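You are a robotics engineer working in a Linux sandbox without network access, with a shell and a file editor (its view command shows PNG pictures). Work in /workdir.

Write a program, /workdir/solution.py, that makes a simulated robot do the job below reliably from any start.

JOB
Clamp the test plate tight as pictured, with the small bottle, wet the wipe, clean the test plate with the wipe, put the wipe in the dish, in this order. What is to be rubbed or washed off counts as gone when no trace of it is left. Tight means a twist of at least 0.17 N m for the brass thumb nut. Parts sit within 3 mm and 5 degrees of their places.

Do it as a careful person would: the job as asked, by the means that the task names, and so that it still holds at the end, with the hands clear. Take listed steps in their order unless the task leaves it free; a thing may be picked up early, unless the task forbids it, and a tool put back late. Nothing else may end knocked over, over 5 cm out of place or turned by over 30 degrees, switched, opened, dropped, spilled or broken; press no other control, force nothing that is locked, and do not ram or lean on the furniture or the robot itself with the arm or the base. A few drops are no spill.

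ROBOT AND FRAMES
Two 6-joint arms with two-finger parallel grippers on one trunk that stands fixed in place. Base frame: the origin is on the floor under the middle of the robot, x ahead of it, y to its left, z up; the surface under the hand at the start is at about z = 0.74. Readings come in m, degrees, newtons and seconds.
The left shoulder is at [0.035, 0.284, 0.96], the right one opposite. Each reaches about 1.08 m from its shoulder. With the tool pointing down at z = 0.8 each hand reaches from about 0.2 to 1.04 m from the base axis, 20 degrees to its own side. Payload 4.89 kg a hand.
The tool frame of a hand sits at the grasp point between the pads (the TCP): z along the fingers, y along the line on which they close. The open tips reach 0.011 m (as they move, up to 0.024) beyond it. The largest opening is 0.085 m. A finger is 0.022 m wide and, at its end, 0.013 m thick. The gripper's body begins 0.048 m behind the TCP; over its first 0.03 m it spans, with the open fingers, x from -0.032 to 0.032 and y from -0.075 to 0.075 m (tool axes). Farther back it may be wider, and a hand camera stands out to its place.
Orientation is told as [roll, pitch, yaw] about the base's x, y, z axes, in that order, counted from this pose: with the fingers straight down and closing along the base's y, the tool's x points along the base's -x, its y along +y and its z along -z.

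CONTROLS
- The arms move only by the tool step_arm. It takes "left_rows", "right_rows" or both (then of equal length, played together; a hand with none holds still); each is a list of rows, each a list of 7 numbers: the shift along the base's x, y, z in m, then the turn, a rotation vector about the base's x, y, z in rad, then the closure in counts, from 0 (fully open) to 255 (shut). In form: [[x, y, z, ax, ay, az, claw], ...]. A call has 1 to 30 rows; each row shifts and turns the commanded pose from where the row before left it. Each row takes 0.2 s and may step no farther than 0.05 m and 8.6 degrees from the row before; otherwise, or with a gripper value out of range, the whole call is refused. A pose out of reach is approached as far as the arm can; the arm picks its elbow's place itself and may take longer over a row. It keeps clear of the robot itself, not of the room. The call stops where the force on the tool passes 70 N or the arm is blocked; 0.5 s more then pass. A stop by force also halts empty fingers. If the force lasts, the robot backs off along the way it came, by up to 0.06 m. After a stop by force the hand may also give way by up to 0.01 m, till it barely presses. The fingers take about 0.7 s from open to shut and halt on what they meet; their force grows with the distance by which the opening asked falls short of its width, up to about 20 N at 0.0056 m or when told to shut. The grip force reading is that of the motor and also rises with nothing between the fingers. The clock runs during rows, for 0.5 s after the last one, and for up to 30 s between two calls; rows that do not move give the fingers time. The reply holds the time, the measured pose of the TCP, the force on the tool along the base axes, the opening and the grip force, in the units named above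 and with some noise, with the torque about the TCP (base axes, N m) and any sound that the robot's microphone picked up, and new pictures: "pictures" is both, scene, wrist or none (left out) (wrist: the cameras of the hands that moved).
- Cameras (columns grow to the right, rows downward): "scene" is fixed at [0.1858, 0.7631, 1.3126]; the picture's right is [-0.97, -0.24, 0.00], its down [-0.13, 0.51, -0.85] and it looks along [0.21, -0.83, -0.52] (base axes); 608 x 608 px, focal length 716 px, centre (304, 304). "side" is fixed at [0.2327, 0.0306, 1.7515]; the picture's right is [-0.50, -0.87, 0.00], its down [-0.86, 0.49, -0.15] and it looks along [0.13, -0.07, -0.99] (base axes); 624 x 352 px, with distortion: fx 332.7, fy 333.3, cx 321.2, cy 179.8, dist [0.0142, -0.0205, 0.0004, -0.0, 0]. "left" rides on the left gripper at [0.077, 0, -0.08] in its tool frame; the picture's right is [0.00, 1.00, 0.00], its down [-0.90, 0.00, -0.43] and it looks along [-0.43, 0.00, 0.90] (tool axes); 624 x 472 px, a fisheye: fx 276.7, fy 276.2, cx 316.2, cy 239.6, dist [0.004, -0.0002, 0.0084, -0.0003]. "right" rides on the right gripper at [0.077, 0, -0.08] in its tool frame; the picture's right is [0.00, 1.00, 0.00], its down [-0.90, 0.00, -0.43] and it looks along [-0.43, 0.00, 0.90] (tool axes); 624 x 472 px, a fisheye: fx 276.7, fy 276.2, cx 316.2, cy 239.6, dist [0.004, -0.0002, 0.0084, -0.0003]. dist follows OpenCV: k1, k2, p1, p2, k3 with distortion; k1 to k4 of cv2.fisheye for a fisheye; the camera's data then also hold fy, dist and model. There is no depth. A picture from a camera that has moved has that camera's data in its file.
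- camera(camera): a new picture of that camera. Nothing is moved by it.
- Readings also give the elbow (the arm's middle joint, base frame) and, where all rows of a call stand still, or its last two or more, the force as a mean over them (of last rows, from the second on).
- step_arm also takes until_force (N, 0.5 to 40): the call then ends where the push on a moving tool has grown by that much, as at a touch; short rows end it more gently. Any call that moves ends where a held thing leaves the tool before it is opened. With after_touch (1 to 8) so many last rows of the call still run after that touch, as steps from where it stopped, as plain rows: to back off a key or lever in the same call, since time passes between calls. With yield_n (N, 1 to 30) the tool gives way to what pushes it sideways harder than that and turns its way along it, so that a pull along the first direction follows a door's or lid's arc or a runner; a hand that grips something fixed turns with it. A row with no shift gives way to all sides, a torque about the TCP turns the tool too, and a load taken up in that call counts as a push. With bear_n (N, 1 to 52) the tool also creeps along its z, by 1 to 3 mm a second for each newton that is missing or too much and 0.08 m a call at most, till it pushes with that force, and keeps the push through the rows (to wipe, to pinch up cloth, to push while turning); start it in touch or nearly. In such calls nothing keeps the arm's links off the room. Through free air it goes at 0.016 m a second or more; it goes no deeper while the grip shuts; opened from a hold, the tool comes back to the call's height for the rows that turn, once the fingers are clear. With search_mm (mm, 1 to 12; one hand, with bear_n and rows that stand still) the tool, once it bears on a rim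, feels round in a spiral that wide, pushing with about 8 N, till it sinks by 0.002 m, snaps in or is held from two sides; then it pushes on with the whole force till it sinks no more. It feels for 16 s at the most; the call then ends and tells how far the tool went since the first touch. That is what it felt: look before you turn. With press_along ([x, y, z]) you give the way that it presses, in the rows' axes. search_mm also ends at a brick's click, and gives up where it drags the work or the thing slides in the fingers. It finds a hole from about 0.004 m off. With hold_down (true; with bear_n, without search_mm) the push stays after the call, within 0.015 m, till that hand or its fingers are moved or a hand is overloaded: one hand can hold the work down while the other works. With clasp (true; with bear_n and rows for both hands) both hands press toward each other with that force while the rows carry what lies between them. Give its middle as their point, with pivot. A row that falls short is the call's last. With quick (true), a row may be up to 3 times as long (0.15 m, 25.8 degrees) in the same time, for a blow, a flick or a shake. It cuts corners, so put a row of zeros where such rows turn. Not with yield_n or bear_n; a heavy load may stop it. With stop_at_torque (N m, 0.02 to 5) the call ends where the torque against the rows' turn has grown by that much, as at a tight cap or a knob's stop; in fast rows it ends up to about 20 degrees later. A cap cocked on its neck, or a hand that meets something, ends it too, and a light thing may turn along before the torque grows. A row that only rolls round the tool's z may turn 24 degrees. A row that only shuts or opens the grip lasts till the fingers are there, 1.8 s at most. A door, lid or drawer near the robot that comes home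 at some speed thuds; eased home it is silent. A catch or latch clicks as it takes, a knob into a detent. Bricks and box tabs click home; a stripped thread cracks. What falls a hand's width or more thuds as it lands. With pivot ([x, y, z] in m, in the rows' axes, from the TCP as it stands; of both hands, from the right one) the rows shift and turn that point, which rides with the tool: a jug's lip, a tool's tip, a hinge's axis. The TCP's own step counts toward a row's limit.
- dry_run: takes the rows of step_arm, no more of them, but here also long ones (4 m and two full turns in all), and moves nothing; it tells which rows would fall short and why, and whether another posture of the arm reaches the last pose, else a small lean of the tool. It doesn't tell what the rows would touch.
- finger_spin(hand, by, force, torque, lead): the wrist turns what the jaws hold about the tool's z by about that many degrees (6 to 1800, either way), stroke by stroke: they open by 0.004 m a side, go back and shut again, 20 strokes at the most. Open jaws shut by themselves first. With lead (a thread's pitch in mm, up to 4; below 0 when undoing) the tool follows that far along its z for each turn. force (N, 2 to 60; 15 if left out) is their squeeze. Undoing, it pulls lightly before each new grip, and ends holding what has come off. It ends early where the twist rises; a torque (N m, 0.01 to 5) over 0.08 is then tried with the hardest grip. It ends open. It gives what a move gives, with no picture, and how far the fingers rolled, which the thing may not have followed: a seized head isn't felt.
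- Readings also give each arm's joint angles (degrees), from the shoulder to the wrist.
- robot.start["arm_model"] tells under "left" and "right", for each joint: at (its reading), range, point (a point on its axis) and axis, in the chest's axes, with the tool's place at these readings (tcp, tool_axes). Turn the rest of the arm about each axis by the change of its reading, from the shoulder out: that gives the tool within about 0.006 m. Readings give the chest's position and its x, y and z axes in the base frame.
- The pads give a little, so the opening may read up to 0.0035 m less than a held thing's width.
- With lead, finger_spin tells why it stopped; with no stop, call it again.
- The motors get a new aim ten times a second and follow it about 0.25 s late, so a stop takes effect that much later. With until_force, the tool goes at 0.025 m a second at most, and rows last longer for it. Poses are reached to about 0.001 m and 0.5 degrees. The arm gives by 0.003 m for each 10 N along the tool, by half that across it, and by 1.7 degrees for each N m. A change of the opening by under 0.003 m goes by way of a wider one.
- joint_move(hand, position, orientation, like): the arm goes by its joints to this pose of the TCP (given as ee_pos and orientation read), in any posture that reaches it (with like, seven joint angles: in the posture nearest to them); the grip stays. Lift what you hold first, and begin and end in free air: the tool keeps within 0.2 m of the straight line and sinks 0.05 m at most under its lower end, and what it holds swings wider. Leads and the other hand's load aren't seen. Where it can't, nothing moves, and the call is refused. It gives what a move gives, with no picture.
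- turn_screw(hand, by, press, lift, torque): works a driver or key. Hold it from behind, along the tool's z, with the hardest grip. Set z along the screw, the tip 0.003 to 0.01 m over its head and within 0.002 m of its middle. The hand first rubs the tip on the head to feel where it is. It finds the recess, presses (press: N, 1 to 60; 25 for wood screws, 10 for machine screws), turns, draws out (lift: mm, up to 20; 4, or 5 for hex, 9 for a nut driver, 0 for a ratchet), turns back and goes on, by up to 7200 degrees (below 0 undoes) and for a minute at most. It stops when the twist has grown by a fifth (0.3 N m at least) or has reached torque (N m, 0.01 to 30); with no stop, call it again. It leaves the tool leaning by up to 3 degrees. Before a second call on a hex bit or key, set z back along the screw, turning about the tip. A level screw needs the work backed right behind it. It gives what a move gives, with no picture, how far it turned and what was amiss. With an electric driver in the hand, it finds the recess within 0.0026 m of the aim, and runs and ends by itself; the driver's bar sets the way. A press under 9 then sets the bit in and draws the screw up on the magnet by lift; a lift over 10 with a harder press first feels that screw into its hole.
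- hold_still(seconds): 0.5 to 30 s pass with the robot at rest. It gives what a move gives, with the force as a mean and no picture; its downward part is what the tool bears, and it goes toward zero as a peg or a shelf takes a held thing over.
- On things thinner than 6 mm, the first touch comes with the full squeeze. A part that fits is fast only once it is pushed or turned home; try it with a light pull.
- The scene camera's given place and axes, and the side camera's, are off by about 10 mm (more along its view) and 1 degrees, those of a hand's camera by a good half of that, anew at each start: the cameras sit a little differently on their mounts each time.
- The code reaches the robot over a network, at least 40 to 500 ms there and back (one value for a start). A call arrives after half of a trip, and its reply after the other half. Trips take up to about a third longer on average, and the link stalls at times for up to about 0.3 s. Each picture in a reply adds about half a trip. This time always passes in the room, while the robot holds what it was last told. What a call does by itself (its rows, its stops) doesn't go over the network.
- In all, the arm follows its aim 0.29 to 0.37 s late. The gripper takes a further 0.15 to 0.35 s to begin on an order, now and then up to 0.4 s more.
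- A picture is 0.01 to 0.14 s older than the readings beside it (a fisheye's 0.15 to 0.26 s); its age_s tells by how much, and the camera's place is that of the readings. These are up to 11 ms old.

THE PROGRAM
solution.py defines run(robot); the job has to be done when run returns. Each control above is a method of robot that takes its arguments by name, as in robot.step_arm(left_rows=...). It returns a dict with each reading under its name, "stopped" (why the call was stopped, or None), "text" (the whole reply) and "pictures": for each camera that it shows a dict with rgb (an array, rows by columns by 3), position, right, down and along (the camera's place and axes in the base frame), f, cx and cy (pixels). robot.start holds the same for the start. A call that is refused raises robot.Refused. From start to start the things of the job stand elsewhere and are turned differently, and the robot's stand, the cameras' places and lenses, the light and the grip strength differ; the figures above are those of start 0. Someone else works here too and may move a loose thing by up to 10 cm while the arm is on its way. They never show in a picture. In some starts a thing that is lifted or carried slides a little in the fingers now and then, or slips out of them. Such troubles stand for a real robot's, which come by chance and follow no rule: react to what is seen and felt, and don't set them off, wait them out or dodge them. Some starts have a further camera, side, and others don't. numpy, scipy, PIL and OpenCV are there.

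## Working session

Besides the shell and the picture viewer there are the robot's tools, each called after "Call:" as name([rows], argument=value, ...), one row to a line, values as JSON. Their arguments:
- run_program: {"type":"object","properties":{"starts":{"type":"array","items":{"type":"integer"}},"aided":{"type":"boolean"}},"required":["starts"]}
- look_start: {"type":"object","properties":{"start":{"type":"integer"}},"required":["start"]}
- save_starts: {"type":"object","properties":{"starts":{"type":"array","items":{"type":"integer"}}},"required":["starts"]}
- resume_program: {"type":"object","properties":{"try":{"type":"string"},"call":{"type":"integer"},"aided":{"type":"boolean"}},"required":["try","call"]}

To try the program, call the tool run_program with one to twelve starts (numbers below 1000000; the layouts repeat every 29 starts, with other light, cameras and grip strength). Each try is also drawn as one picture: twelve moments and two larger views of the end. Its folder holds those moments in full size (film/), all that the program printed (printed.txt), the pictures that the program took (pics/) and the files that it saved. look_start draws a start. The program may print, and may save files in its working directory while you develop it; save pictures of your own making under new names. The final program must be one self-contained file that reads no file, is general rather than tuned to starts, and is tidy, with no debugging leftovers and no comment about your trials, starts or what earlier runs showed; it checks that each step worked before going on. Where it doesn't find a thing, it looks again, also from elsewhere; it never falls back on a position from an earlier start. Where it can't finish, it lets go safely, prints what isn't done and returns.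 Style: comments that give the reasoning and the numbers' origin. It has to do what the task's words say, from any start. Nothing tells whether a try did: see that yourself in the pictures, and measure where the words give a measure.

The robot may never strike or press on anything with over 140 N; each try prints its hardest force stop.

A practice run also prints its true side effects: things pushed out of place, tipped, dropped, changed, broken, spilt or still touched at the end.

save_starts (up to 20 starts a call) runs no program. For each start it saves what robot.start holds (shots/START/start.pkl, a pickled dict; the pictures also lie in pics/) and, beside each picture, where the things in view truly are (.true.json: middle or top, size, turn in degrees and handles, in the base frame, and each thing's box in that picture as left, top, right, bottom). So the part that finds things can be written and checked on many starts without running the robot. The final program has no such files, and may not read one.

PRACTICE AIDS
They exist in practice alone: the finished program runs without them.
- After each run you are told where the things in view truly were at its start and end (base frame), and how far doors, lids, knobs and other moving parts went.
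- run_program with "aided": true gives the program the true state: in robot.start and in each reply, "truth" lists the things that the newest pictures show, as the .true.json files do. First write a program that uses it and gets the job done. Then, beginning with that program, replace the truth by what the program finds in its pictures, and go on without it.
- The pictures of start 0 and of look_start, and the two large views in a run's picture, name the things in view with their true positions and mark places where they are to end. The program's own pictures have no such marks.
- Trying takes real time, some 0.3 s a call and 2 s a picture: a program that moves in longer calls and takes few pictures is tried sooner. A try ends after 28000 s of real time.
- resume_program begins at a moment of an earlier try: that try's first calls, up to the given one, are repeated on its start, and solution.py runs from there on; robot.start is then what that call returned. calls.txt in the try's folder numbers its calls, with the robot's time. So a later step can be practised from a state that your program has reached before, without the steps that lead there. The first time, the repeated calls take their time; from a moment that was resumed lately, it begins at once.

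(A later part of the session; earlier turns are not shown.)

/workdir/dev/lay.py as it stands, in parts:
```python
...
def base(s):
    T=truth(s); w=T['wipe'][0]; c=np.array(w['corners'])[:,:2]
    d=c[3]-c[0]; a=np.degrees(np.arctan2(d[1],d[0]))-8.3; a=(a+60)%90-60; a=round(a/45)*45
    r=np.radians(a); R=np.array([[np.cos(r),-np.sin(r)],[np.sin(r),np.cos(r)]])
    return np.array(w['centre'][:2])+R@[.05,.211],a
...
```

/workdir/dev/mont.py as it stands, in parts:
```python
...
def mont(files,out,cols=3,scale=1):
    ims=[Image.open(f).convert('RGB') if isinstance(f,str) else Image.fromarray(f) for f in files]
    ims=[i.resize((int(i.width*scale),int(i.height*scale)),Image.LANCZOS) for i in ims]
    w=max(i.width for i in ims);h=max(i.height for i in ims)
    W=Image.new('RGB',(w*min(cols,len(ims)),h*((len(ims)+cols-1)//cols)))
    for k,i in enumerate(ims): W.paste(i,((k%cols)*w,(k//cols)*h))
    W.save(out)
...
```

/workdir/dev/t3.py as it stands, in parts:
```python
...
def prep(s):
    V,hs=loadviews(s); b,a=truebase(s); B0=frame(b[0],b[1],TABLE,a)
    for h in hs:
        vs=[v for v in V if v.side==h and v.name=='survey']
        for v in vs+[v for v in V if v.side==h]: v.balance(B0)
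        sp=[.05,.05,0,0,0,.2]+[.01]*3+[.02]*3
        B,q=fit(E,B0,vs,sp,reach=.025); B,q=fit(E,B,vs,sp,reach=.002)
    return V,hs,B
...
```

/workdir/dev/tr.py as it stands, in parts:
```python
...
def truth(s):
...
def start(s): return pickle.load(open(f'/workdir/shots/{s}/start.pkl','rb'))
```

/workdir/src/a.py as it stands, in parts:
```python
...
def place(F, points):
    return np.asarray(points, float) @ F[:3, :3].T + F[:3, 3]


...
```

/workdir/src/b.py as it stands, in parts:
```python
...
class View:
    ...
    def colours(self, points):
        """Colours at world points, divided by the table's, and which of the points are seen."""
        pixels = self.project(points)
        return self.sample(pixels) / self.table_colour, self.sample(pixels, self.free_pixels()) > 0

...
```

```bash
cd /workdir; cat src/b.py
```

```text
# ---------------------------------------------------------------- pictures

class View:
    """A picture of a hand's fisheye camera."""

    def __init__(self, picture, hand, hand_frame, opening):
        self.rgb = picture["rgb"].astype(np.float32)
        self.hand, self.hand_frame, self.opening = hand, hand_frame, opening
        u, _, vt = np.linalg.svd(np.array([picture["right"], picture["down"], picture["along"]]).T)
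        self.given = np.eye(4)
        self.given[:3, :3], self.given[:3, 3] = u @ vt, picture["position"]
        self.focal = np.array([picture["f"], picture["fy"]])
        self.centre = np.array([picture["cx"], picture["cy"]])
        self.dist = picture["dist"]
        self.table_colour = None

    @property
    def camera(self):
        return self.given @ self.hand.mount

    def project(self, points, camera=None):
        p = local(self.camera if camera is None else camera, points)
        r = np.hypot(p[..., 0], p[..., 1]) + 1e-12
        t = np.arctan2(r, p[..., 2])
        t = t * np.polyval([*self.dist[::-1], 1], t * t)
        return p[..., :2] * (t / r)[..., None] * self.focal + self.centre

    def free_pixels(self, margin=0.003):
        """Mask of the pixels that are inside the lens circle and not hidden by the fingers."""
        rows, cols = self.rgb.shape[:2]
        mask = np.zeros((rows, cols), np.uint8)
        cv2.circle(mask, (cols // 2, rows // 2), int(0.48 * cols), 1, -1)
        mask[:4] = mask[-4:] = 0
        balls = gripper_balls(self.opening)
        balls = balls[balls[:, 2] < 0.09]
        centres = place(self.hand_frame, balls[:, :3])
        distance = np.linalg.norm(centres - self.camera[:3, 3], axis=1)
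        for (u, v), r in zip(self.project(centres), (balls[:, 3] + margin) / distance * self.focal[0]):
            cv2.circle(mask, (int(u), int(v)), int(r + 1), 0, -1)
        return mask

    def sample(self, pixels, image=None):
        """Colours (or the values of another image) at an array of pixels."""
        grid = pixels.astype(np.float32).reshape(-1, pixels.shape[-2], 2)
        out = cv2.remap(self.rgb if image is None else image, grid, None, cv2.INTER_LINEAR)
        return out.reshape(pixels.shape[:-1] + out.shape[2:])

    def colours(self, points):
        """Colours at world points, divided by the table's, and which of the points are seen."""
        pixels = self.project(points)
        return self.sample(pixels) / self.table_colour, self.sample(pixels, self.free_pixels()) > 0

    def balance(self, base):
        """Take the table's colour from the ground round the base, most of which is bare."""
        x, y = np.meshgrid(np.arange(-0.11, 0.26, 0.008), np.arange(-0.29, 0.42, 0.008))
        ground = np.stack([x, y, 0 * x], -1)[(abs(x) > 0.11) | (abs(y) > 0.145)]
        pixels = self.project(place(base, ground))
        rgb = self.sample(pixels)[self.sample(pixels, self.free_pixels()) > 0] + 1
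        tint = rgb / rgb.mean(1, keepdims=True)
        if self.hand.tint is None:
            self.hand.tint = np.median(tint, 0)
        bare = np.abs(tint - self.hand.tint).max(1) < 0.04
        if bare.sum() > 40:
            self.hand.brightness = np.median(rgb[bare].mean(1))
        self.table_colour = (self.hand.tint * self.hand.brightness).astype(np.float32)


# ---------------------------------------------------------------- fitting edges

# Weights on the table-balanced (r, g, b) that are higher inside a thing than round it.
DARK, LIGHT = (-1 / 3, -1 / 3, -1 / 3), (1 / 3, 1 / 3, 1 / 3)
RED, BLUE, YELLOW = (1, -1, 0), (-1, 0, 1), (0.5, 0.5, -1)


def edge_points(xy, normal, z, colour, wall=0.0, fillet=0.0):
    """Rows of: point on a top edge, level outward normal, colour weights, wall, fillet.

    Where the camera sees the wall under an edge, the outline is the wall's foot.  A wall of
    nan means that the edge is used only where it is the outline itself.
    """
    return np.array([[*p, z, *n, 0, *colour, wall, fillet] for p, n in zip(xy, normal)])


def rectangle(x0, x1, y0, y1, z, colour, spacing=0.004, **more):
    xy, normal = [], []
    for a, b, n in (((x0, y0), (x1, y0), (0, -1)), ((x0, y1), (x1, y1), (0, 1)),
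                    ((x0, y0), (x0, y1), (-1, 0)), ((x1, y0), (x1, y1), (1, 0))):
        length = np.hypot(b[0] - a[0], b[1] - a[1])
        count, corner = max(10, int(length / spacing)), min(0.2, 0.008 / length)
        xy += [np.add(a, t * np.subtract(b, a)) for t in np.linspace(corner, 1 - corner, count)]
        normal += [n] * count
    return edge_points(xy, normal, z, colour, **more)


def circle(x, y, radius, z, colour, count=32, **more):
    turn = np.linspace(0, 2 * np.pi, count, endpoint=False)
    normal = np.stack([np.cos(turn), np.sin(turn)], 1)
    return edge_points(normal * radius + (x, y), normal, z, colour, **more)


def outline(edges, F, view, blockers):
    """The edge points that this view should show, moved onto the outline (in the frame F)."""
    eye = local(F, view.camera[:3, 3])
    point, normal, wall, fillet = edges[:, :3].copy(), edges[:, 3:6], edges[:, 9], edges[:, 10]
    facing = ((eye - point) * normal).sum(1)
    point[:, 2] -= np.where(facing > 0, np.nan_to_num(wall), 0)
    # On a rounded edge the outline lies where the ray grazes the rounding.
    graze = np.cross(point - eye, np.cross([0, 0, 1], normal))
    graze *= np.sign((graze * normal).sum(1, keepdims=True)) / np.linalg.norm(graze, axis=1, keepdims=True)
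    point += fillet[:, None] * (graze - normal - [0, 0, 1])
    world = place(F, point)
    seen = view.sample(view.project(world), view.free_pixels()) > 0
    seen &= ~(np.isnan(wall) & (facing > -0.01)) & ~hidden(world, view.camera[:3, 3], blockers)
    return point[seen], normal[seen], edges[seen, 6:9]


def hidden(points, eye, blockers):
    """Which points lie behind one of the blocks, each a frame, half sizes and a rounding."""
    out = np.zeros(len(points), bool)
    rays = points - eye
    length = (rays ** 2).sum(1)
    for F, half, radius in blockers:
        start, size = local(F, eye), np.add(half, radius + 0.001)
        near = start @ start - (rays @ (F[:3, 3] - eye)) ** 2 / length < size @ size
        ray = rays[near] @ F[:3, :3] + 1e-12
        a, b = (-size - start) / ray, (size - start) / ray
        out[near] |= np.minimum(a, b).max(1) < np.minimum(np.maximum(a, b).min(1), 1)
    return out


def find_edges(view, F, point, normal, colour, reach):
    """Look across each edge point, up to reach to both sides, for the strongest colour step.

    Gives the pixels found, the pixel normals and which steps are clear enough to count.
    """
    pixel = view.project(place(F, point))
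    along = view.project(place(F, point + 0.001 * np.cross([0, 0, 1], normal))) - pixel
    out = view.project(place(F, point + 0.001 * normal)) - pixel
    along /= np.linalg.norm(along, axis=1, keepdims=True)
    across = along[:, ::-1] * [1, -1]
    per_mm = (across * out).sum(1)
    across *= np.sign(per_mm)[:, None]
    window = np.clip(abs(per_mm) * reach * 1000, 1.5, 30)
    s = np.arange(-int(window.max()) - 5, int(window.max()) + 5.1, 0.5)
    line = pixel[:, None] + across[:, None] * s[:, None]
    rgb = sum(view.sample(line + side * along[:, None]) for side in (-1, 0, 1)) / 3 / view.table_colour
    profile = (rgb * colour[:, None]).sum(2)
    step, s = profile[:, :-4] - profile[:, 4:], s[2:-2]
    best = np.where(abs(s) <= window[:, None], step, -9).argmax(1)
    near = best[:, None] + np.arange(-4, 5)
    values = np.take_along_axis(step, near, 1)
    peak = values[:, 4]
    weight = np.clip(values - 0.5 * peak[:, None], 0, None) + 1e-9
    shift = (weight * s[near]).sum(1) / weight.sum(1)
    clear = (peak > 0.05) & (peak >= values[:, 2:7].max(1))
    return pixel + across * shift[:, None], across, clear


def fit(edges, F, views, spread, reach=0.006, blockers=()):
    """Move the frame F till the edges lie on those in the views.

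    spread tells how far F may be off along and about its own axes (m, rad; zero holds it).
    Six more entries let the mount of the views' camera be fitted too.  Gives the new frame
    and the share of the visible edge points that were found within a pixel of their place.
    """
    spread = np.r_[spread, np.zeros(12 - len(spread))]
    free, x = np.flatnonzero(spread), np.zeros(12)

    def misses(x, found):
        at, mount = F @ twist(x[:6]), twist(x[6:])
        return np.concatenate([((view.project(place(at, point), view.camera @ mount) - pixel) * across).sum(1)
                               for view, point, pixel, across in found])

    shown = [(view, *outline(edges, F, view, blockers)) for view in views]
    shown = [item for item in shown if len(item[1])]
    total = sum(len(item[1]) for item in shown)
    mount_before = views[0].hand.mount
    for window in np.geomspace(reach, 0.0007, 5):
        views[0].hand.mount = mount_before @ twist(x[6:])
        found = []
        for view, point, normal, colour in shown:
            pixel, across, clear = find_edges(view, F @ twist(x[:6]), point, normal, colour, window)
            found.append((view, point[clear], pixel[clear], across[clear]))
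        views[0].hand.mount = mount_before
        if sum(len(item[1]) for item in found) < 12:
            return F, 0.0
        for _ in range(4):
            # Gauss-Newton with Cauchy weights, so that stray edges count for little.
            miss = misses(x, found)
            J = np.stack([(misses(x + 1e-5 * np.eye(12)[i], found) - miss) / 1e-5 for i in free], 1)
            weight = 1 / (1 + (miss / max(0.4, 1.5 * np.median(abs(miss)))) ** 2)
            prior = 1 / spread[free] ** 2
            x[free] -= np.linalg.solve((J.T * weight) @ J + np.diag(prior), J.T @ (weight * miss) + prior * x[free])
    views[0].hand.mount = mount_before @ twist(x[6:])
    return F @ twist(x[:6]), (abs(misses(x, found)) < 1).sum() / total
```

```bash
cd /workdir; cat src/c.py; cat dev/vt.py dev/t3.py dev/t5.py dev/t6.py
```

```text
# ---------------------------------------------------------------- the things of the job

class Thing:
    """A thing with its frame at the middle of its underside and x along its length.

    size is its box, tone tells from table-balanced colours how much a spot looks like it,
    edges are fitted to pictures, and blocks (middle, half sizes, rounding) stand for it when
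    the hand has to keep clear.  period is the turn after which it looks the same (0: round).
    """

    def __init__(self, name, size, tone, edges, period, blocks=None, level=None):
        self.name, self.size, self.tone, self.edges, self.period = name, np.array(size), tone, edges, period
        self.shape = blocks or [((0, 0, size[2] / 2), self.size / 2, 0.0)]
        self.level = size[2] * 0.7 if level is None else level
        self.frame = None

    def blocks(self, F=None):
        F = self.frame if F is None else F
        return [] if F is None else [(F @ frame(*middle), half, radius) for middle, half, radius in self.shape]

    def template(self, u, v):
        """The tone expected at these spots: 1 on the thing, 0 in a rim round it, else nan."""
        if self.period:
            outside = np.maximum(abs(u) - self.size[0] / 2, abs(v) - self.size[1] / 2)
        else:
            outside = np.hypot(u, v) - self.size[0] / 2
        return np.where(outside < 0.012, 1 - ramp(outside, -0.001, 0.003), np.nan)


class Plate(Thing):
    """The plate looks pale, with two blue pictures and a step wedge that tell its turn."""

    def template(self, u, v):
        tone = 0.35 * super().template(u, v)
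        tone[(abs(abs(u) - 0.045) < 0.041) & (abs(v - 0.001) < 0.0335)] = 1
        tone[(abs(u + 0.02) < 0.024) & (abs(v + 0.0415) < 0.005)] = 1
        tone[np.hypot(u - 0.046, v - 0.003) < 0.031] = 0.55
        tone[(v > -0.018) & (abs(u + 0.046) < 0.5 * (0.022 - v))] = 0.4
        return tone


def chroma(rgb, weights):
    """A colour difference with the brightness divided out, so that shadows don't count."""
    return rgb @ np.array(weights, np.float32) / (rgb.mean(-1) + 0.02)


# The limits lie between the table (0) and the things: bare metal and white cloth read about
# 0.25 on BLUE, the print and the cap 0.5 to 1, the red bar 1.2 on RED, brass 1 on YELLOW.
def grey_tone(rgb):
    return ramp(chroma(rgb, BLUE), 0.04, 0.16)


def print_tone(rgb):
    return ramp(chroma(rgb, BLUE), 0.0, 0.75)


def red_tone(rgb):
    return ramp(chroma(rgb, RED), 0.35, 0.8)


def brass_tone(rgb):
    return ramp(chroma(rgb, YELLOW), 0.12, 0.45) * (1 - red_tone(rgb))


def navy_tone(rgb):
    return ramp(chroma(rgb, BLUE), 0.42, 0.62) * (1 - ramp(rgb[..., 1], 0.75, 0.9))


def dark_tone(rgb):
    return 1 - ramp(rgb.mean(-1), 0.6, 0.85)


BASE_TOP, SHEET = 0.016, 0.0006
STUD_X, STUD_Y, STUD_TOP = 0.054, 0.060, 0.037
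PIN_X, PIN_TOP = -0.063, 0.0275
HOLE = (0.5, 0, -1)  # a hole is darker or, with the table behind it, less blue than the metal


def make_base():
    studs = [((STUD_X, y, STUD_TOP / 2), (0, 0, STUD_TOP / 2 - 0.003), 0.003) for y in (-STUD_Y, STUD_Y)]
    pins = [((PIN_X, y, PIN_TOP / 2), (0, 0, PIN_TOP / 2 - 0.003), 0.003) for y in (-0.11, 0.11)]
    # The foot lies in its own shadow, so only the rounded top edges are used.
    edges = rectangle(-0.1003, 0.1003, -0.1353, 0.1353, BASE_TOP, DARK, wall=np.nan, fillet=0.0025)
    return Thing("base", (0.2, 0.27, BASE_TOP), dark_tone, edges, 180,
                 [((0, 0, BASE_TOP / 2), (0.1, 0.135, BASE_TOP / 2), 0)] + studs + pins, BASE_TOP)


def make_plate():
    # The lip stands along the +y edge, next to the holes.
    edges = np.concatenate([rectangle(x0, x1, -0.0327, 0.0343, SHEET, BLUE, 0.003)
                            for x0, x1 in ((-0.086, -0.004), (0.004, 0.086))])
    edges = edges[(abs(edges[:, 0] - 0.046) > 0.021) | (edges[:, 4] < 0.5)]  # the flower reaches the rim
    wedge = rectangle(-0.06, 0.0035, -0.0466, -0.0367, SHEET, BLUE, 0.003)
    rim = rectangle(-0.1, 0.1, -0.075, 0.075, SHEET, BLUE, 0.008)
    edges = np.concatenate([edges, wedge[wedge[:, 4] < -0.5], rim[rim[:, 4] < 0.5]]
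                           + [circle(x, STUD_X, 0.0036, SHEET, HOLE, 16) for x in (-STUD_Y, STUD_Y)])
    return Plate("plate", (0.2, 0.15, 0.018), print_tone, edges, 360,
                 [((0, 0, 0), (0.1, 0.075, SHEET / 2), 0), ((0, 0.075, 0.009), (0.1, SHEET / 2, 0.009), 0)], SHEET)


def make_head_bar():
    edges = np.concatenate([rectangle(-0.095, 0.095, -0.011, 0.011, 0.013, BLUE, wall=0.013)]
                           + [circle(x, 0, 0.0038, 0.013, HOLE, 20) for x in (-STUD_Y, STUD_Y)])
    return Thing("silver bar", (0.19, 0.022, 0.013), grey_tone, edges, 180)


def make_tail_bar():
    return Thing("red bar", (0.24, 0.018, 0.015), red_tone,
                 rectangle(-0.12, 0.12, -0.009, 0.009, 0.015, RED, wall=0.015), 180)


def make_nut():
    edges = np.r_[circle(0, 0, 0.0125, 0.015, YELLOW, 40, wall=0.015), circle(0, 0, 0.003, 0.015, DARK, 16)]
    return Thing("nut", (0.025, 0.025, 0.015), brass_tone, edges, 0, [((0, 0, 0.0035), (0, 0, 0), 0.0135)])


def make_bottle():
    # It is found by its cap; x points the way that the open lid hangs.
    blocks = [((0, 0, 0.06), (0, 0, 0.05), 0.025), ((0, 0, 0.137), (0, 0, 0), 0.02),
              ((0.031, 0, 0.162), (0, 0, 0), 0.019)]
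    return Thing("bottle", (0.034, 0.034, 0.175), navy_tone,
                 circle(0, 0, 0.016, 0.147, (-1, 0, 0.7), 40, wall=0.017), 0, blocks, 0.141)


def make_wipe():
    return Thing("wipe", (0.075, 0.075, 0.004), grey_tone,
                 rectangle(-0.0375, 0.0375, -0.0375, 0.0375, 0.004, BLUE, wall=0.003), 90)


def make_dish():
    walls = [((x * 0.061, y * 0.051, 0.011), (0.004 if x else 0.065, 0.004 if y else 0.055, 0.011), 0)
             for x, y in ((1, 0), (-1, 0), (0, 1), (0, -1))]
    return Thing("dish", (0.13, 0.11, 0.022), grey_tone,
                 rectangle(-0.065, 0.065, -0.055, 0.055, 0.022, BLUE, wall=np.nan), 180, walls)


# ---------------------------------------------------------------- searching

def top_view(tone, views, points, blockers):
    """The median tone over the views at a grid of world points; nan where none sees them."""
    layers = []
    for view in views:
        rgb, seen = view.colours(points)
        seen &= ~hidden(points.reshape(-1, 3), view.camera[:3, 3], blockers).reshape(seen.shape)
        # Views flatter than 20 degrees smear too much.
        ray = points - view.camera[:3, 3]
        seen &= np.hypot(ray[..., 0], ray[..., 1]) < -2.75 * ray[..., 2]
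        layers.append(np.where(seen, tone(rgb), np.nan))
    layers = np.sort(layers, 0)
    count = np.isfinite(layers).sum(0, keepdims=True)
    middle = [np.take_along_axis(layers, np.maximum(k, 0), 0)[0] for k in ((count - 1) // 2, count // 2)]
    return (middle[0] + middle[1]) / 2


def likely_places(thing, views, area, blockers, count, cell=0.003):
    """Slide and turn the thing's template over a top view; gives the best (score, frame).

    area is a frame on the surface and the x and y limits of the search in it.
    """
    F, (x0, x1), (y0, y1) = area
    x, y = np.meshgrid(np.arange(x0, x1, cell), np.arange(y0, y1, cell), indexing="ij")
    tone = top_view(thing.tone, views, place(F, np.stack([x, y, 0 * x + thing.level], -1)), blockers)
    seen = np.isfinite(tone).astype(np.float32)
    tone = np.nan_to_num(tone).astype(np.float32)
    span = np.arange(-int(np.hypot(*thing.size[:2]) / 2 / cell) - 6, int(np.hypot(*thing.size[:2]) / 2 / cell) + 7)
    a, b = np.meshgrid(span * cell, span * cell, indexing="ij")

    def correlate(image, kernel):
        return cv2.filter2D(image, -1, kernel.astype(np.float32), borderType=cv2.BORDER_CONSTANT)

    turns = np.arange(0, thing.period or 1, 4)
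    scores = []
    for turn in np.radians(turns):
        t = thing.template(a * np.cos(turn) + b * np.sin(turn), b * np.cos(turn) - a * np.sin(turn))
        w = np.isfinite(t) / np.isfinite(t).sum()
        spread, t = np.nanvar(t), np.nan_to_num(t)
        share = correlate(seen, w)
        error = correlate(tone ** 2, w) - 2 * correlate(tone, w * t) + correlate(seen, w * t * t)
        # 1 is a perfect match and 0 no better than a plain surface; hidden parts count as half.
        scores.append(np.where(share > 0.3, (1 - error / (share + 1e-6) / spread) * (1 + share) / 2, -1))
    scores, out = np.array(scores), []
    for _ in range(count):
        k, i, j = np.unravel_index(scores.argmax(), scores.shape)
        out.append((scores[k, i, j], F @ frame(x[i, j], y[i, j], 0, turns[k])))
        alike = abs(wrap(turns - turns[k], thing.period or 360)) < 30
        scores[alike, max(i - 6, 0):i + 7, max(j - 6, 0):j + 7] = -1
    return out


def flat(thing):
    """The spread for a fit of a thing that lies flat at a known height."""
    return [0.01, 0.01, 0, 0, 0, 0.1 if thing.period else 0]


def search(thing, views, area, blockers, cell=0.003):
    """The frame in which the thing's look and edges both match the views best, or None."""
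    best, result = 0.0, None
    for score, F in likely_places(thing, views, area, blockers, 3, cell):
        if score > 0.25:
            F, quality = fit(thing.edges, F, views, flat(thing), 2.5 * cell, blockers)
            if quality > 0.4 and score * quality > best:
                best, result = score * quality, F
    return result


def turn_to_lid(F, views):
    """Turn the bottle's frame so that x points where the lid, a disc leaning 50 degrees, is seen."""
    disc = place(frame(0.031, 0, 0.162, pitch=-50), circle(0, 0, 0.009, 0, DARK, 8)[:, :3])
    turns = np.arange(0, 360, 4)
    points = np.array([place(F @ frame(yaw=turn), disc) for turn in turns])
    tones = [np.where(seen, navy_tone(rgb), 0.3) for rgb, seen in (view.colours(points) for view in views)]
    score = ndimage.gaussian_filter1d(np.mean(tones, (0, 2)), 3, mode="wrap")
    return F @ frame(yaw=turns[score.argmax()])
import sys,pickle,glob,time; sys.path.insert(0,'/workdir/dev')
from lay import base as truebase; from mont import mont; from tr import truth
for f in 'abc':
    if glob.glob(f'/workdir/src/{f}.py'): exec(open(f'/workdir/src/{f}.py').read())
class H:
    def __init__(s): s.mount=np.eye(4); s.tint=None; s.brightness=160.
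STARTS=[0,1,5,7,11,14,16,21,25,27,15,20]
def loadviews(s):
    L=pickle.load(open(f'/workdir/runs/030_start{s}/log.pkl','rb')); hs={'left':H(),'right':H()}; out=[]
    for l in L:
        h=l['cam']; r=l['read']; ro,p,y=r[h+'_orientation']
        v=View(l['pic'],hs[h],frame(*r[h+'_ee_pos'],y,p,ro),r[h+'_opening']); v.name=l['name']; v.side=h; out.append(v)
    return out,hs
exec(open('/workdir/dev/vt.py').read())
E=rectangle(-.1003,.1003,-.1353,.1353,.016,DARK,wall=np.nan,fillet=.0025)
def prep(s):
    V,hs=loadviews(s); b,a=truebase(s); B0=frame(b[0],b[1],TABLE,a)
    for h in hs:
        vs=[v for v in V if v.side==h and v.name=='survey']
        for v in vs+[v for v in V if v.side==h]: v.balance(B0)
        sp=[.05,.05,0,0,0,.2]+[.01]*3+[.02]*3
        B,q=fit(E,B0,vs,sp,reach=.025); B,q=fit(E,B,vs,sp,reach=.002)
    return V,hs,B
if __name__=='__main__':
  ims=[]
  for s in map(int,sys.argv[1].split(',')):
    V,hs,B=prep(s)
    x,y=np.meshgrid(np.arange(.40,-.16,-.002),np.arange(.55,-.45,-.002),indexing='ij'); P=place(B,np.stack([x,y,0*x+.01],-1))
    st=[]
    for v in V:
        if v.name=='survey':
            c,ok=v.colours(P); c[~ok]=np.nan; st.append(c)
    st=np.array(st); m=st.mean(-1,keepdims=True); c=st/(m+.02)
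    md=lambda a:np.nan_to_num(np.nanmedian(a,0))
    ims.append(np.clip(md(st)*170,0,255).astype(np.uint8))
    f=np.stack([md(c[...,0]-c[...,1]),md((c[...,0]+c[...,1])/2-c[...,2]),md(c[...,2]-c[...,0])*2],-1)
    ims.append(np.clip(f*255,0,255).astype(np.uint8))
  mont(ims,'/workdir/pics/m.png',4,.95)
__name__='x'; exec(open('/workdir/dev/t3.py').read())
NAMES={'plate':'test plate','silver bar':'head clamp bar','red bar':'tail clamp bar','nut':'brass thumb nut','bottle':'small bottle','wipe':'wipe','dish':'dish'}
for s in (STARTS if len(sys.argv)<2 else map(int,sys.argv[1].split(','))):
    V,hs,B=prep(s); T=truth(s); base=make_base(); base.frame=B; vs=[v for v in V if v.name=='survey']
    area=(B,(-.17,.37),(-.45,.5)); bl=base.blocks()[:1]; line=f'{s}: '
    for mk in (make_bottle,make_plate,make_tail_bar,make_dish,make_wipe,make_head_bar,make_nut,make_nut):
        th=mk(); t0=time.time(); c=likely_places(th,vs,area,bl,3); qs=[round(float(fit(th.edges,F,vs,flat(th),.0075,bl)[1]),2) for _,F in c]
        F=search(th,vs,area,bl)
        if F is None: print('   ',th.name,'NONE',[round(float(x[0]),2) for x in c],qs); continue
        if th.name=='bottle': F=turn_to_lid(F,vs)@frame(yaw=-90)
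        t=min(T[NAMES[th.name]],key=lambda t:np.hypot(*(t['centre'][:2]-F[:2,3])))
        e=(F[:2,3]-t['centre'][:2])*1e3; ey=wrap(yaw_of(F)-t.get('yaw',0),360 if th.name=='bottle' else th.period or 1)
        if th.name=='bottle': F=F@frame(yaw=90)
        th.frame=F; bl=bl+(th.blocks() if th.name!='dish' else [(F@frame(z=.011),th.size/2,0)])
        print('   ',s,th.name,e.round(1),round(ey,1),[round(float(x[0]),2) for x in c],qs,round(time.time()-t0,1))
__name__='x'; exec(open('/workdir/dev/t3.py').read())
ims=[]
for s in map(int,sys.argv[1].split(',')):
    V,hs,B=prep(s); base=make_base(); base.frame=B; vs=[v for v in V if v.name=='survey']
    x,y=np.meshgrid(np.arange(.37,-.17,-.002),np.arange(.5,-.45,-.002),indexing='ij')
    for mk in (make_bottle,make_plate):
        th=mk(); t=top_view(th.tone,vs,place(B,np.stack([x,y,0*x+th.level],-1)),base.blocks()[:1])
        im=np.repeat((np.nan_to_num(t)*255).astype(np.uint8)[...,None],3,-1); im[np.isnan(t)]=(120,0,0); ims.append(im)
mont(ims,'/workdir/pics/m.png',4,1)
```

```bash
cd /workdir; cat dev/lib0.py; cat dev/kin.py; cat dev/lay.py dev/tr.py dev/mont.py; cat dev/e19.py
```

```text
import numpy as np, cv2, pickle, time
from scipy.spatial.transform import Rotation as Rot
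R0=np.diag([-1.,1.,-1.])
def ori(r,p,y): return Rot.from_euler('xyz',[r,p,y],degrees=True).as_matrix()@R0
def rpy(R): return Rot.from_matrix(R@R0).as_euler('xyz',degrees=True)
class X:
    def __init__(s,robot):
        s.r=robot; s.last=robot.start; s.claw={'left':0,'right':0}; s.log=[]; s.cmd={}
        if 'left_ee_pos' not in s.last: s.last=robot.hold_still(seconds=0.5)
    def pose(s,h): return np.array(s.last[h+'_ee_pos']),ori(*s.last[h+'_orientation'])
    def keep(s,o,tag='',h=None):
        if tag in('still','go') and not o.get('stopped') and 'sound' not in o['text']: h=None
        if 'left_ee_pos' in o or 'right_ee_pos' in o: s.last={**s.last,**o}
        if h: print(tag,'t',o.get('time'),o.get(h+'_ee_pos'),o.get(h+'_orientation'),'F',o.get(h+'_ft_force'),'T',o.get(h+'_wrist_torque'),'op',o.get(h+'_opening'),o.get(h+'_finger_force'),'stop',(o.get('stopped') or '')[:200],[l for l in o['text'].split('\n') if not l.startswith(('left_','right_','time','chest','truth','left joints','right joints','stopped'))])
        return o
    def rows(s,h,rows,tag='',**k):
        c,R=s.cmd.get(h) or s.pose(h)
        for r in rows: c=c+np.array(r[:3]); R=Rot.from_rotvec(r[3:6]).as_matrix()@R
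        o=s.keep(s.r.step_arm(**{h+'_rows':[list(map(float,r)) for r in rows]},**k),tag,h)
        s.cmd[h]=None if o['stopped'] or 'bear_n' in k or 'yield_n' in k or 'pivot' in k else (c,R)
        return o
    def go(s,h,p=None,R=None,claw=None,step=0.04,tag='go',**k):
        p0,Rc=s.cmd.get(h) or s.pose(h)
        if claw is not None: s.claw[h]=claw
        d=np.zeros(3) if p is None else np.array(p)-p0
        w=np.zeros(3) if R is None else Rot.from_matrix(R@Rc.T).as_rotvec()
        n=int(max(1,np.ceil(np.linalg.norm(d)/step),np.ceil(np.linalg.norm(w)/0.14)))
        rows=[[*(d/n),*(w/n),s.claw[h]]]*n
        while rows:
            o=s.rows(h,rows[:30],tag,**k); rows=rows[30:]
            if o['stopped']: break
        return o
    def by(s,h,d,**k): return s.go(h,(s.cmd.get(h) or s.pose(h))[0]+np.array(d),**k)
    def grip(s,h,c):
        s.claw[h]=c; return s.rows(h,[[0]*6+[c]],'grip')
    def pic(s,h,name=None):
        o=s.r.camera(camera=h); p=o['pictures'][h]
        s.log.append(dict(name=name,cam=h,pic=p,pose=s.pose(h) if h in s.claw else None,truth=o.get('truth')))
        pickle.dump(s.log,open('log.pkl','wb'))
        return p
def _still(s,h,n=1): return s.rows(h,[[0]*6+[s.claw[h]]]*n,'still')
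X.still=_still
def _fine(s,h,p,R,tol=0.0002,tries=6):
    s.go(h,p,R); s.still(h)
    for i in range(tries):
        p0,Rc=s.pose(h); d=np.array(p)-p0; w=Rot.from_matrix(R@Rc.T).as_rotvec()
        if np.linalg.norm(d[:2])<tol and abs(d[2])<0.0006 and np.linalg.norm(w)<0.003: break
        s.rows(h,[[*d,*w,s.claw[h]],[0]*6+[s.claw[h]],[0]*6+[s.claw[h]]],'fine')
X.fine=_fine
def _truth(s,name,h='left',near=None):
    s.pic(h); t=[t for t in s.log[-1]['truth'] if t['name']==name]
    if near is not None: t.sort(key=lambda t:np.hypot(*(np.array(t['centre'][:2])-near)))
    print('truth',name,t[0]['centre'],t[0].get('yaw'),t[0].get('tilt')); return t[0]
X.truth=_truth
def uv(yaw): a=np.radians(yaw); return np.array([np.cos(a),np.sin(a),0]),np.array([-np.sin(a),np.cos(a),0])
import numpy as np
from scipy.spatial.transform import Rotation as Rot
class Kin:
    def __init__(s,start,h):
        m=start['arm_model'][h]; A=np.array(start['chest axes'],float).T; o=np.array(start['chest position'],float)
        s.use=[i for i,a in enumerate(m['axis']) if np.linalg.norm(a)>.5]
        g=lambda k:np.array(m[k],float)[s.use]
        s.q0=np.radians(g('at')); s.lim=np.radians(g('range')); s.pt=g('point')@A.T+o
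        s.ax=g('axis')@A.T; s.ax/=np.linalg.norm(s.ax,axis=1,keepdims=True)
        s.tcp=A@np.array(m['tcp'])+o; u,_,vt=np.linalg.svd(A@np.array(m['tool_axes']).T); s.R=u@vt
    def fk(s,q):
        R=np.eye(3); t=np.zeros(3); P=[];W=[]
        for a,p,d in zip(s.ax,s.pt,q-s.q0):
            P.append(R@p+t); W.append(R@a)
            K=np.array([[0,-a[2],a[1]],[a[2],0,-a[0]],[-a[1],a[0],0]]); Q=np.eye(3)+np.sin(d)*K+(1-np.cos(d))*K@K
            t=t+R@(p-Q@p); R=R@Q
        return R@s.tcp+t,R@s.R,np.array(P),np.array(W)
    def ik(s,p,R,q):
        q=q.copy()
        for _ in range(30):
            c,Rc,P,W=s.fk(q); e=np.r_[p-c,Rot.from_matrix(R@Rc.T).as_rotvec()]
            if np.abs(e).max()<1e-4: return q
            J=np.r_[np.cross(W,c-P).T,W.T]
            d=J.T@np.linalg.solve(J@J.T+1e-5*np.eye(6),e); q+=d*min(1,.5/np.abs(d).max())
        return None
import sys; sys.path.insert(0,'/workdir/dev')
from tr import *; import numpy as np, cv2
from mont import mont
def base(s):
    T=truth(s); w=T['wipe'][0]; c=np.array(w['corners'])[:,:2]
    d=c[3]-c[0]; a=np.degrees(np.arctan2(d[1],d[0]))-8.3; a=(a+60)%90-60; a=round(a/45)*45
    r=np.radians(a); R=np.array([[np.cos(r),-np.sin(r)],[np.sin(r),np.cos(r)]])
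    return np.array(w['centre'][:2])+R@[.05,.211],a
if __name__=='__main__':
  ims=[]
  for s in range(int(sys.argv[1]),int(sys.argv[2])):
    T=truth(s); im=np.full((340,360,3),255,np.uint8); S=340
    P=lambda p:(int(180-p[1]*S),int(340-p[0]*S))
    def box(c,sz,yaw,col,fill=1):
        r=np.radians(yaw); R=np.array([[np.cos(r),-np.sin(r)],[np.sin(r),np.cos(r)]])
        q=np.array([P(np.array(c[:2])+R@[a*sz[0]/2,b*sz[1]/2]) for a,b in((1,1),(1,-1),(-1,-1),(-1,1))]); cv2.polylines(im,[q],True,col,fill,cv2.LINE_AA)
        return R
    b,a=base(s); box(b,[.2,.27],a,(0,90,60),2)
    for n,col in (('test plate',(0,0,255)),('head clamp bar',(120,120,120)),('tail clamp bar',(255,0,0)),('dish',(0,150,150)),('leaflet',(0,0,0)),('scrap tray',(200,180,0))):
        for t in T.get(n,[]):
            R=box(t['centre'],t['size'],t['yaw'],col)
            if n=='test plate': cv2.line(im,P(t['centre'][:2]+R@[-.1,.075]),P(t['centre'][:2]+R@[.1,.075]),col,3)
    for t in T['brass thumb nut']: cv2.circle(im,P(t['centre']),4,(220,150,0),-1)
    t=T['small bottle'][0]; cv2.circle(im,P(t['centre']),8,(200,0,200),1); r=np.radians(t['yaw']+90); cv2.line(im,P(t['centre']),P(t['centre'][:2]+.043*np.array([np.cos(r),np.sin(r)])),(200,0,200),2)
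    box(T['wipe'][0]['centre'],[.075,.075],a+8,(150,150,255))
    for y in(.42,-.42): cv2.circle(im,P((.06,y)),20,(0,0,0),1)
    st=start(s)
    for h in('left','right'): cv2.drawMarker(im,P(st[h+'_ee_pos']),(0,0,0),cv2.MARKER_CROSS,6)
    cv2.putText(im,str(s)+(' S' if 'side' in st['pictures'] else ''),(5,20),0,.6,(0,0,0),2); cv2.rectangle(im,(0,0),(359,339),(0,0,0)); ims.append(im)
  mont(ims,'/workdir/pics/m.png',5,1)
import json,glob,pickle
def truth(s):
    th={}
    for f in glob.glob(f'/workdir/shots/{s}/pics/*.true.json'):
        for t in json.load(open(f))['things']:
            c=t.get('centre',t.get('top'))
            th[(t['name'],tuple(c))]=t
    out={}
    for (n,c),t in sorted(th.items()): out.setdefault(n,[]).append(t)
    return out
def start(s): return pickle.load(open(f'/workdir/shots/{s}/start.pkl','rb'))
import sys,glob
from PIL import Image
def mont(files,out,cols=3,scale=1):
    ims=[Image.open(f).convert('RGB') if isinstance(f,str) else Image.fromarray(f) for f in files]
    ims=[i.resize((int(i.width*scale),int(i.height*scale)),Image.LANCZOS) for i in ims]
    w=max(i.width for i in ims);h=max(i.height for i in ims)
    W=Image.new('RGB',(w*min(cols,len(ims)),h*((len(ims)+cols-1)//cols)))
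    for k,i in enumerate(ims): W.paste(i,((k%cols)*w,(k//cols)*h))
    W.save(out)
if __name__=='__main__':
    d=sys.argv[1]; fs=sorted(glob.glob(d+'/pics/*.png'))
    sel=eval('fs['+sys.argv[2]+']') if ':' in sys.argv[2] else [fs[int(i)] for i in sys.argv[2].split(',')]
    print(len(fs),[f.split('/')[-1] for f in sel])
    mont(sel,sys.argv[5] if len(sys.argv)>5 else '/workdir/pics/m.png',int(sys.argv[3]) if len(sys.argv)>3 else 3,float(sys.argv[4]) if len(sys.argv)>4 else 1)
import sys
def run(robot):
    x=X(robot)
    T={}
    for t in robot.start['truth']: T.setdefault(t['name'],[]).append(t)
    def look(h,p,yaw,name,pitch=0):
        p0,Rc=x.cmd.get(h) or x.pose(h); y0=YAW[h]; d=np.array(p)-p0
        n=int(max(1,np.ceil(np.linalg.norm(d)/.045),np.ceil(abs(yaw-y0)/8)))
        rows=[[*(d/n),0,0,np.radians(yaw-y0)/n,x.claw[h]]]*n+[[0]*6+[x.claw[h]]]*(3 if name else 0)
        while rows: o=x.rows(h,rows[:30],'go'); rows=rows[30:]; 
        if 'reach' in o['text']: print('SHORT',h,p,yaw,[l for l in o['text'].split('\n') if 'reach' in l]); x.cmd[h]=None
        YAW[h]=yaw
        if name:
            o=robot.camera(camera=h)
            LOG.append(dict(name=name,cam=h,pic=o['pictures'][h],read={k:v for k,v in x.last.items() if k.startswith(h)},truth=o.get('truth')))
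            for t in o['truth']:
                if t['name'] not in T: T[t['name']]=[t]
    YAW={'left':0,'right':0}; LOG=[]
    look('right',[.42,-.2,1.1],0,'over'); look('left',[.42,.25,1.1],0,'over')
    c=np.array(T['wipe'][0]['corners'])[:,:2]; d=c[3]-c[0]; a=np.degrees(np.arctan2(d[1],d[0]))-8.3; a=(a+60)%90-60; a=round(a/45)*45
    u,v=uv(a); b=np.r_[T['wipe'][0]['centre'][:2],0]+u*.05+v*.211
    B=lambda X_,Y,Z:b+u*X_+v*Y+[0,0,Z]
    look('left',[.38,.55,1.15],0,None)
    for h,s in(('right',-1),('left',1)):
        look(h,B(.05,.22*s,1.0),a,'survey')
        look(h,B(.14,.15*s,1.02),a,'survey')
        look(h,B(.03,-.04*s,.98),a-80*s,'survey')
        look(h,B(.05,0,.98),a,'survey')
        look(h,B(.03,.04*s,.98),a+80*s,'survey')
        bt=np.array(T['small bottle'][0]['centre'])
        for (X_,Y,Z,yw) in((0,.05,.84,-80),(0,.02,.84,0),(.0,.02,.83,60)):
            p=B(X_,Y,Z); cam=p-uv(a+yw)[0]*.085
            if np.hypot(*(p-bt)[:2])>.16 and np.hypot(*(cam-bt)[:2])>.11:
                look(h,B(X_,Y,.98),a+yw,None); look(h,p,a+yw,'low'); look(h,B(X_,Y,.98),a+yw,None)
        if h=='right': look(h,[.38,-.55,1.15],0,None)
    pickle.dump(LOG,open('log.pkl','wb'))
```

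```bash
cd /workdir; cat > dev/t7.py <<'EOF'
__name__='x'; exec(open('/workdir/dev/t3.py').read())
ims=[]
for s in (0,11,5):
    V,hs,B=prep(s)
    x,y=np.meshgrid(np.arange(.2,-.15,-.001),np.arange(.42,0.0,-.001),indexing='ij'); P=place(B,np.stack([x,y,0*x+.0006],-1))
    vs=[v for v in V if v.name=='survey' and v.side=='left']
    for v in (vs[0],vs[3]):
        c,ok=v.colours(P); c[~ok]=0
        ims.append(np.clip(c*170,0,255).astype(np.uint8))
mont(ims,'/workdir/pics/m.png',2,1)
EOF
python3 dev/t7.py
```

```text
(no output)
```

View /workdir/pics/m.png

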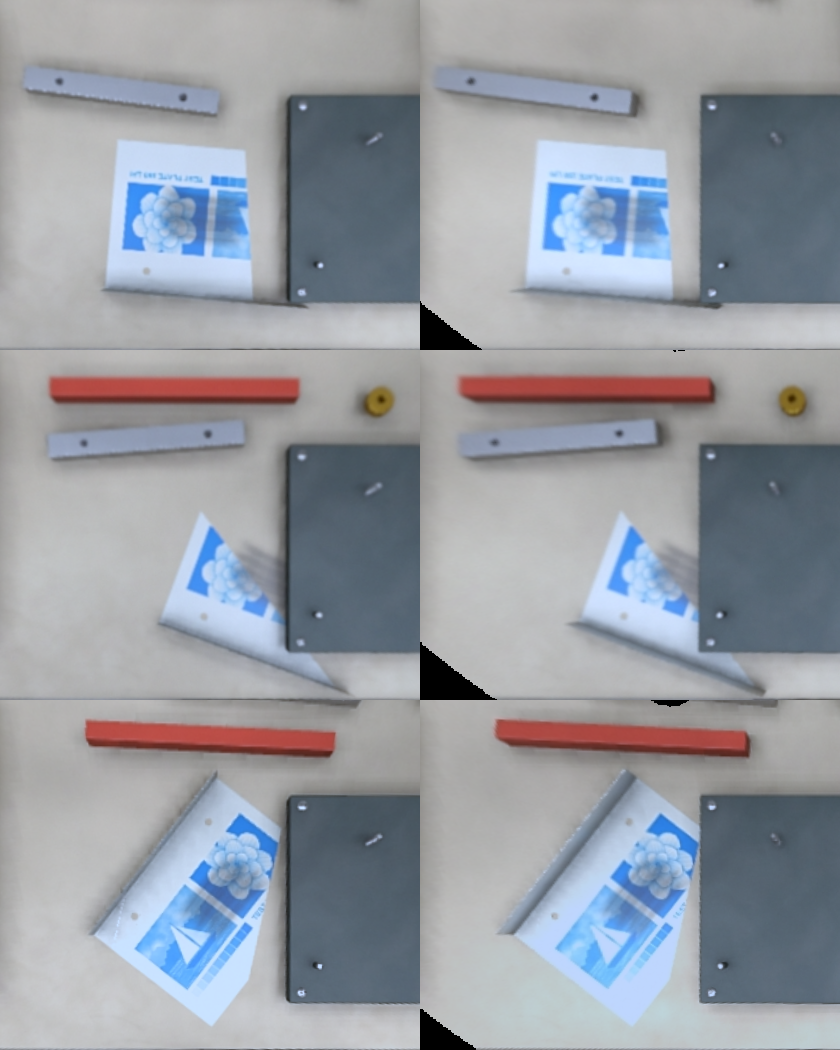

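```bash
cd /workdir; python3 - <<'EOF'
import sys; sys.path.insert(0,'dev')
from lay import *
st=start(0)
print([k for k in st]); 
for h in('left','right'):
    m=st['arm_model'][h]
    for k in m: print(h,k,m[k])
print({k:(v if k!='rgb' else v.shape) for k,v in st['pictures']['left'].items()})
for s in range(29):
    T=truth(s); b,a=base(s); r=np.radians(a); R=np.array([[np.cos(r),-np.sin(r)],[np.sin(r),np.cos(r)]])
    L=lambda n,i=0:((np.array(T[n][i]['centre'][:2])-b)@R*1000).round().astype(int).tolist()+[round(T[n][i].get('yaw',0)-a)] if n in T else None
    print(s,b.round(3),a,'leaf',L('leaflet'),'tray',L('scrap tray'),'bot',L('small bottle'),'dish',L('dish'),'plate',L('test plate'),start(s)['left_ee_pos'][2],start(s)['chest position'][2])
print(T['leaflet'],T['scrap tray'])
EOF
```

```text
['stopped', 'text', 'time', 'left_ee_pos', 'left_orientation', 'left_ft_force', 'left_wrist_torque', 'left_opening', 'left_finger_force', 'left_joint angles', 'left_elbow', 'right_ee_pos', 'right_orientation', 'right_ft_force', 'right_wrist_torque', 'right_opening', 'right_finger_force', 'right_joint angles', 'right_elbow', 'chest position', 'chest axes', 'pictures', 'arm_model']
left at [10.62, 1.8, 0.0, 99.13, 100.92, 90.0, 10.61]
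left range [[-170.0, 170.0], [-95.0, 112.0], [0.0, 0.0], [2.0, 164.0], [-66.0, 273.0], [-170.0, 170.0], [-175.0, 175.0]]
left point [[0.06, 0.42, 0.0], [0.0346, 0.2844, 0.0], [0.0346, 0.2844, 0.0], [0.0718, 0.4107, 0.4248], [0.4501, 0.3398, 0.3505], [0.4267, 0.2149, 0.3505], [0.525, 0.1965, 0.2505]]
left axis [[0.0, 0.0, -1.0], [0.1842, 0.9829, 0.0], [0.0, 0.0, 0.0], [0.1842, 0.9829, 0.0], [-0.1842, -0.9829, 0.0], [0.9829, -0.1842, -0.0001], [0.0001, 0.0, 1.0]]
left slides [False, False, False, False, False, False, False]
left tcp [0.525, 0.1965, 0.1085]
left tool_axes [[-1.0, 0.0001, 0.0001], [0.0001, 1.0, 0.0], [-0.0001, 0.0, -1.0]]
right at [6.63, -1.73, 0.0, 105.11, 103.38, 90.0, 6.63]
right range [[-170.0, 170.0], [-95.0, 112.0], [0.0, 0.0], [2.0, 164.0], [-66.0, 273.0], [-170.0, 170.0], [-175.0, 175.0]]
right point [[0.06, -0.42, 0.0], [0.0441, -0.2829, 0.0], [0.0441, -0.2829, 0.0], [0.0465, -0.4145, 0.4248], [0.4253, -0.3705, 0.3341], [0.4106, -0.2443, 0.3341], [0.5099, -0.2328, 0.2341]]
right axis [[0.0, 0.0, 1.0], [-0.1155, 0.9933, 0.0], [0.0, 0.0, 0.0], [-0.1155, 0.9933, 0.0], [0.1155, -0.9933, 0.0], [-0.9933, -0.1155, 0.0], [0.0, 0.0, -1.0]]
right slides [False, False, False, False, False, False, False]
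right tcp [0.5099, -0.2328, 0.092]
right tool_axes [[-1.0, -0.0001, 0.0], [0.0, 1.0, 0.0], [0.0, 0.0, -1.0]]
{'position': array([0.449 , 0.1955, 1.1481]), 'right': array([ 2.e-04,  1.e+00, -1.e-04]), 'down': array([ 9.025e-01, -2.000e-04,  4.305e-01]), 'along': array([ 4.305e-01, -3.000e-04, -9.025e-01]), 'f': 276.7, 'cx': 316.2, 'cy': 239.6, 'fy': 276.2, 'dist': array([ 0.004 , -0.0002,  0.0084, -0.0003]), 'model': 'fisheye', 'age_s': 0.176, 'rgb': (472, 624, 3)}
0 [ 0.352 -0.049] 0 leaf [388, -37, -89] tray [50, 504, -90] bot [25, -199, -88] dish [182, -80, -86] plate [-22, 209, 85] 1.0685 0.9602
1 [ 0.452 -0.049] 0 leaf [339, 744, -90] tray [50, 504, -90] bot [93, -214, 15] dish [203, -101, -90] plate [-50, 260, -93] 1.0058 0.96
2 [ 0.352 -0.049] 0 leaf [339, 744, -90] tray [50, 504, -90] bot [205, 54, 102] dish [192, -122, -100] plate [-25, 264, -93] 1.0721 0.9601
3 [ 0.352 -0.049] 0 leaf [339, 744, -90] tray [50, 504, -90] bot [172, -234, -145] dish [207, -93, -110] plate [-6, 258, -89] 1.0179 0.9599
4 [ 0.402 -0.049] 0 leaf [339, 744, -90] tray [50, 504, -90] bot [175, 10, 75] dish [183, -191, 116] plate [-31, 231, -1] 1.0323 0.9599
5 [0.452 0.001] 0 leaf [371, 2, -86] tray [50, 504, -90] bot [62, -248, -29] dish [175, -158, -89] plate [-2, 206, -38] 1.0837 0.96
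6 [ 0.452 -0.049] 0 leaf [339, 744, -90] tray [50, 504, -90] bot [80, -228, -37] dish [176, -107, -93] plate [-32, 255, 14] 0.9962 0.96
7 [ 0.452 -0.049] 0 leaf [366, 165, -86] tray [50, 504, -90] bot [29, -183, 159] dish [206, -141, -171] plate [-3, 260, -90] 1.0482 0.9599
8 [ 0.402 -0.149] 0 leaf [384, 95, -93] tray [50, 504, -90] bot [36, -246, 94] dish [200, -74, -88] plate [-40, 272, -93] 1.0031 0.9602
9 [ 0.402 -0.049] 0 leaf [367, 101, -96] tray [50, 504, -90] bot [64, -240, 72] dish [164, -76, -87] plate [-36, 273, -95] 1.0584 0.9599
10 [ 0.452 -0.149] 0 leaf [386, -45, -94] tray [50, 504, -90] bot [119, -253, 132] dish [187, -88, -96] plate [-29, 260, -84] 1.0348 0.9599
11 [ 0.352 -0.049] 0 leaf [401, 16, -84] tray [50, 504, -90] bot [79, -209, 55] dish [195, -112, -91] plate [-36, 140, 70] 1.0321 0.9601
12 [0.402 0.001] 0 leaf [399, 54, -87] tray [50, 504, -90] bot [83, -239, 87] dish [186, -128, -87] plate [-53, 262, -87] 1.0411 0.9601
13 [ 0.452 -0.049] 0 leaf [388, 134, -87] tray [50, 504, -90] bot [134, -237, -124] dish [174, -115, -96] plate [-15, 270, -91] 1.0944 0.9599
14 [ 0.568 -0.001] -45 leaf [397, 114, -85] tray [50, 505, -90] bot [238, -205, 168] dish [200, -88, -81] plate [-49, 298, -93] 1.0625 0.9599
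15 [ 0.402 -0.099] 0 leaf [338, 744, -90] tray [50, 504, -90] bot [64, -198, -136] dish [185, -111, -90] plate [-22, 213, -65] 1.0341 0.96
16 [ 0.568 -0.001] -45 leaf [404, -24, -84] tray [50, 505, -90] bot [68, -239, 208] dish [197, -103, -103] plate [-36, 268, 183] 1.0156 0.9602
17 [0.352 0.001] 0 leaf [382, 63, -94] tray [50, 504, -90] bot [181, -223, 52] dish [179, -84, -88] plate [-42, 202, 4] 1.0612 0.96
18 [ 0.452 -0.049] 0 leaf [339, 744, -90] tray [50, 504, -90] bot [160, -186, -122] dish [187, -58, -85] plate [-8, 253, -90] 1.0608 0.96
19 [ 0.452 -0.049] 0 leaf [387, 55, -85] tray [50, 504, -90] bot [37, -243, -50] dish [178, -157, 67] plate [-51, 292, -94] 0.9986 0.9601
20 [ 0.552 -0.049] 0 leaf None tray [50, 504, -90] bot [203, -256, -121] dish [175, -95, 6] plate [7, 288, 176] 0.9922 0.9601
21 [ 0.568 -0.001] -45 leaf [371, 38, -92] tray [50, 505, -90] bot [130, -235, -68] dish [193, -98, -86] plate [-41, 307, -85] 1.0151 0.9599
22 [0.452 0.001] 0 leaf [378, 107, -94] tray [50, 504, -90] bot [32, -215, 20] dish [183, -117, -91] plate [-16, 280, -94] 1.0212 0.9599
23 [0.352 0.001] 0 leaf [387, 1, -90] tray [50, 504, -90] bot [47, -241, 6] dish [185, -111, -90] plate [-20, 295, -94] 1.0226 0.96
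24 [ 0.402 -0.099] 0 leaf [385, -34, -85] tray [50, 504, -90] bot [208, -52, -149] dish [171, -193, -90] plate [-26, 270, -99] 1.0718 0.96
25 [0.402 0.051] 0 leaf [386, -13, -89] tray [50, 504, -90] bot [125, -47, 113] dish [172, -199, -3] plate [-44, 292, 95] 1.0272 0.9602
26 [ 0.452 -0.049] 0 leaf [398, -38, -82] tray [50, 504, -90] bot [36, -191, -164] dish [168, -142, -113] plate [-47, 284, -84] 1.013 0.9598
27 [ 0.652 -0.049] 0 leaf None tray [50, 504, -90] bot [119, -269, 76] dish [160, -147, -100] plate [-29, 270, 98] 1.0955 0.9602
28 [ 0.568 -0.001] -45 leaf [377, 92, -85] tray [50, 505, -90] bot [62, -205, -36] dish [180, -169, -93] plate [-43, 294, -88] 1.0213 0.9601
[{'name': 'leaflet', 'centre': [0.899, -0.203, 0.873], 'size': [0.42, 0.193, 0.265], 'yaw': -130.0, 'tilt': 0, 'foot_top_z': [0.74, 1.005], 'box': [-3, 175, 197, 486]}] [{'name': 'scrap tray', 'centre': [0.96, 0.32, 0.757], 'size': [0.13, 0.29, 0.035], 'yaw': -135.0, 'tilt': 0, 'foot_top_z': [0.74, 0.775], 'box': [245, 254, 419, 386]}]
```

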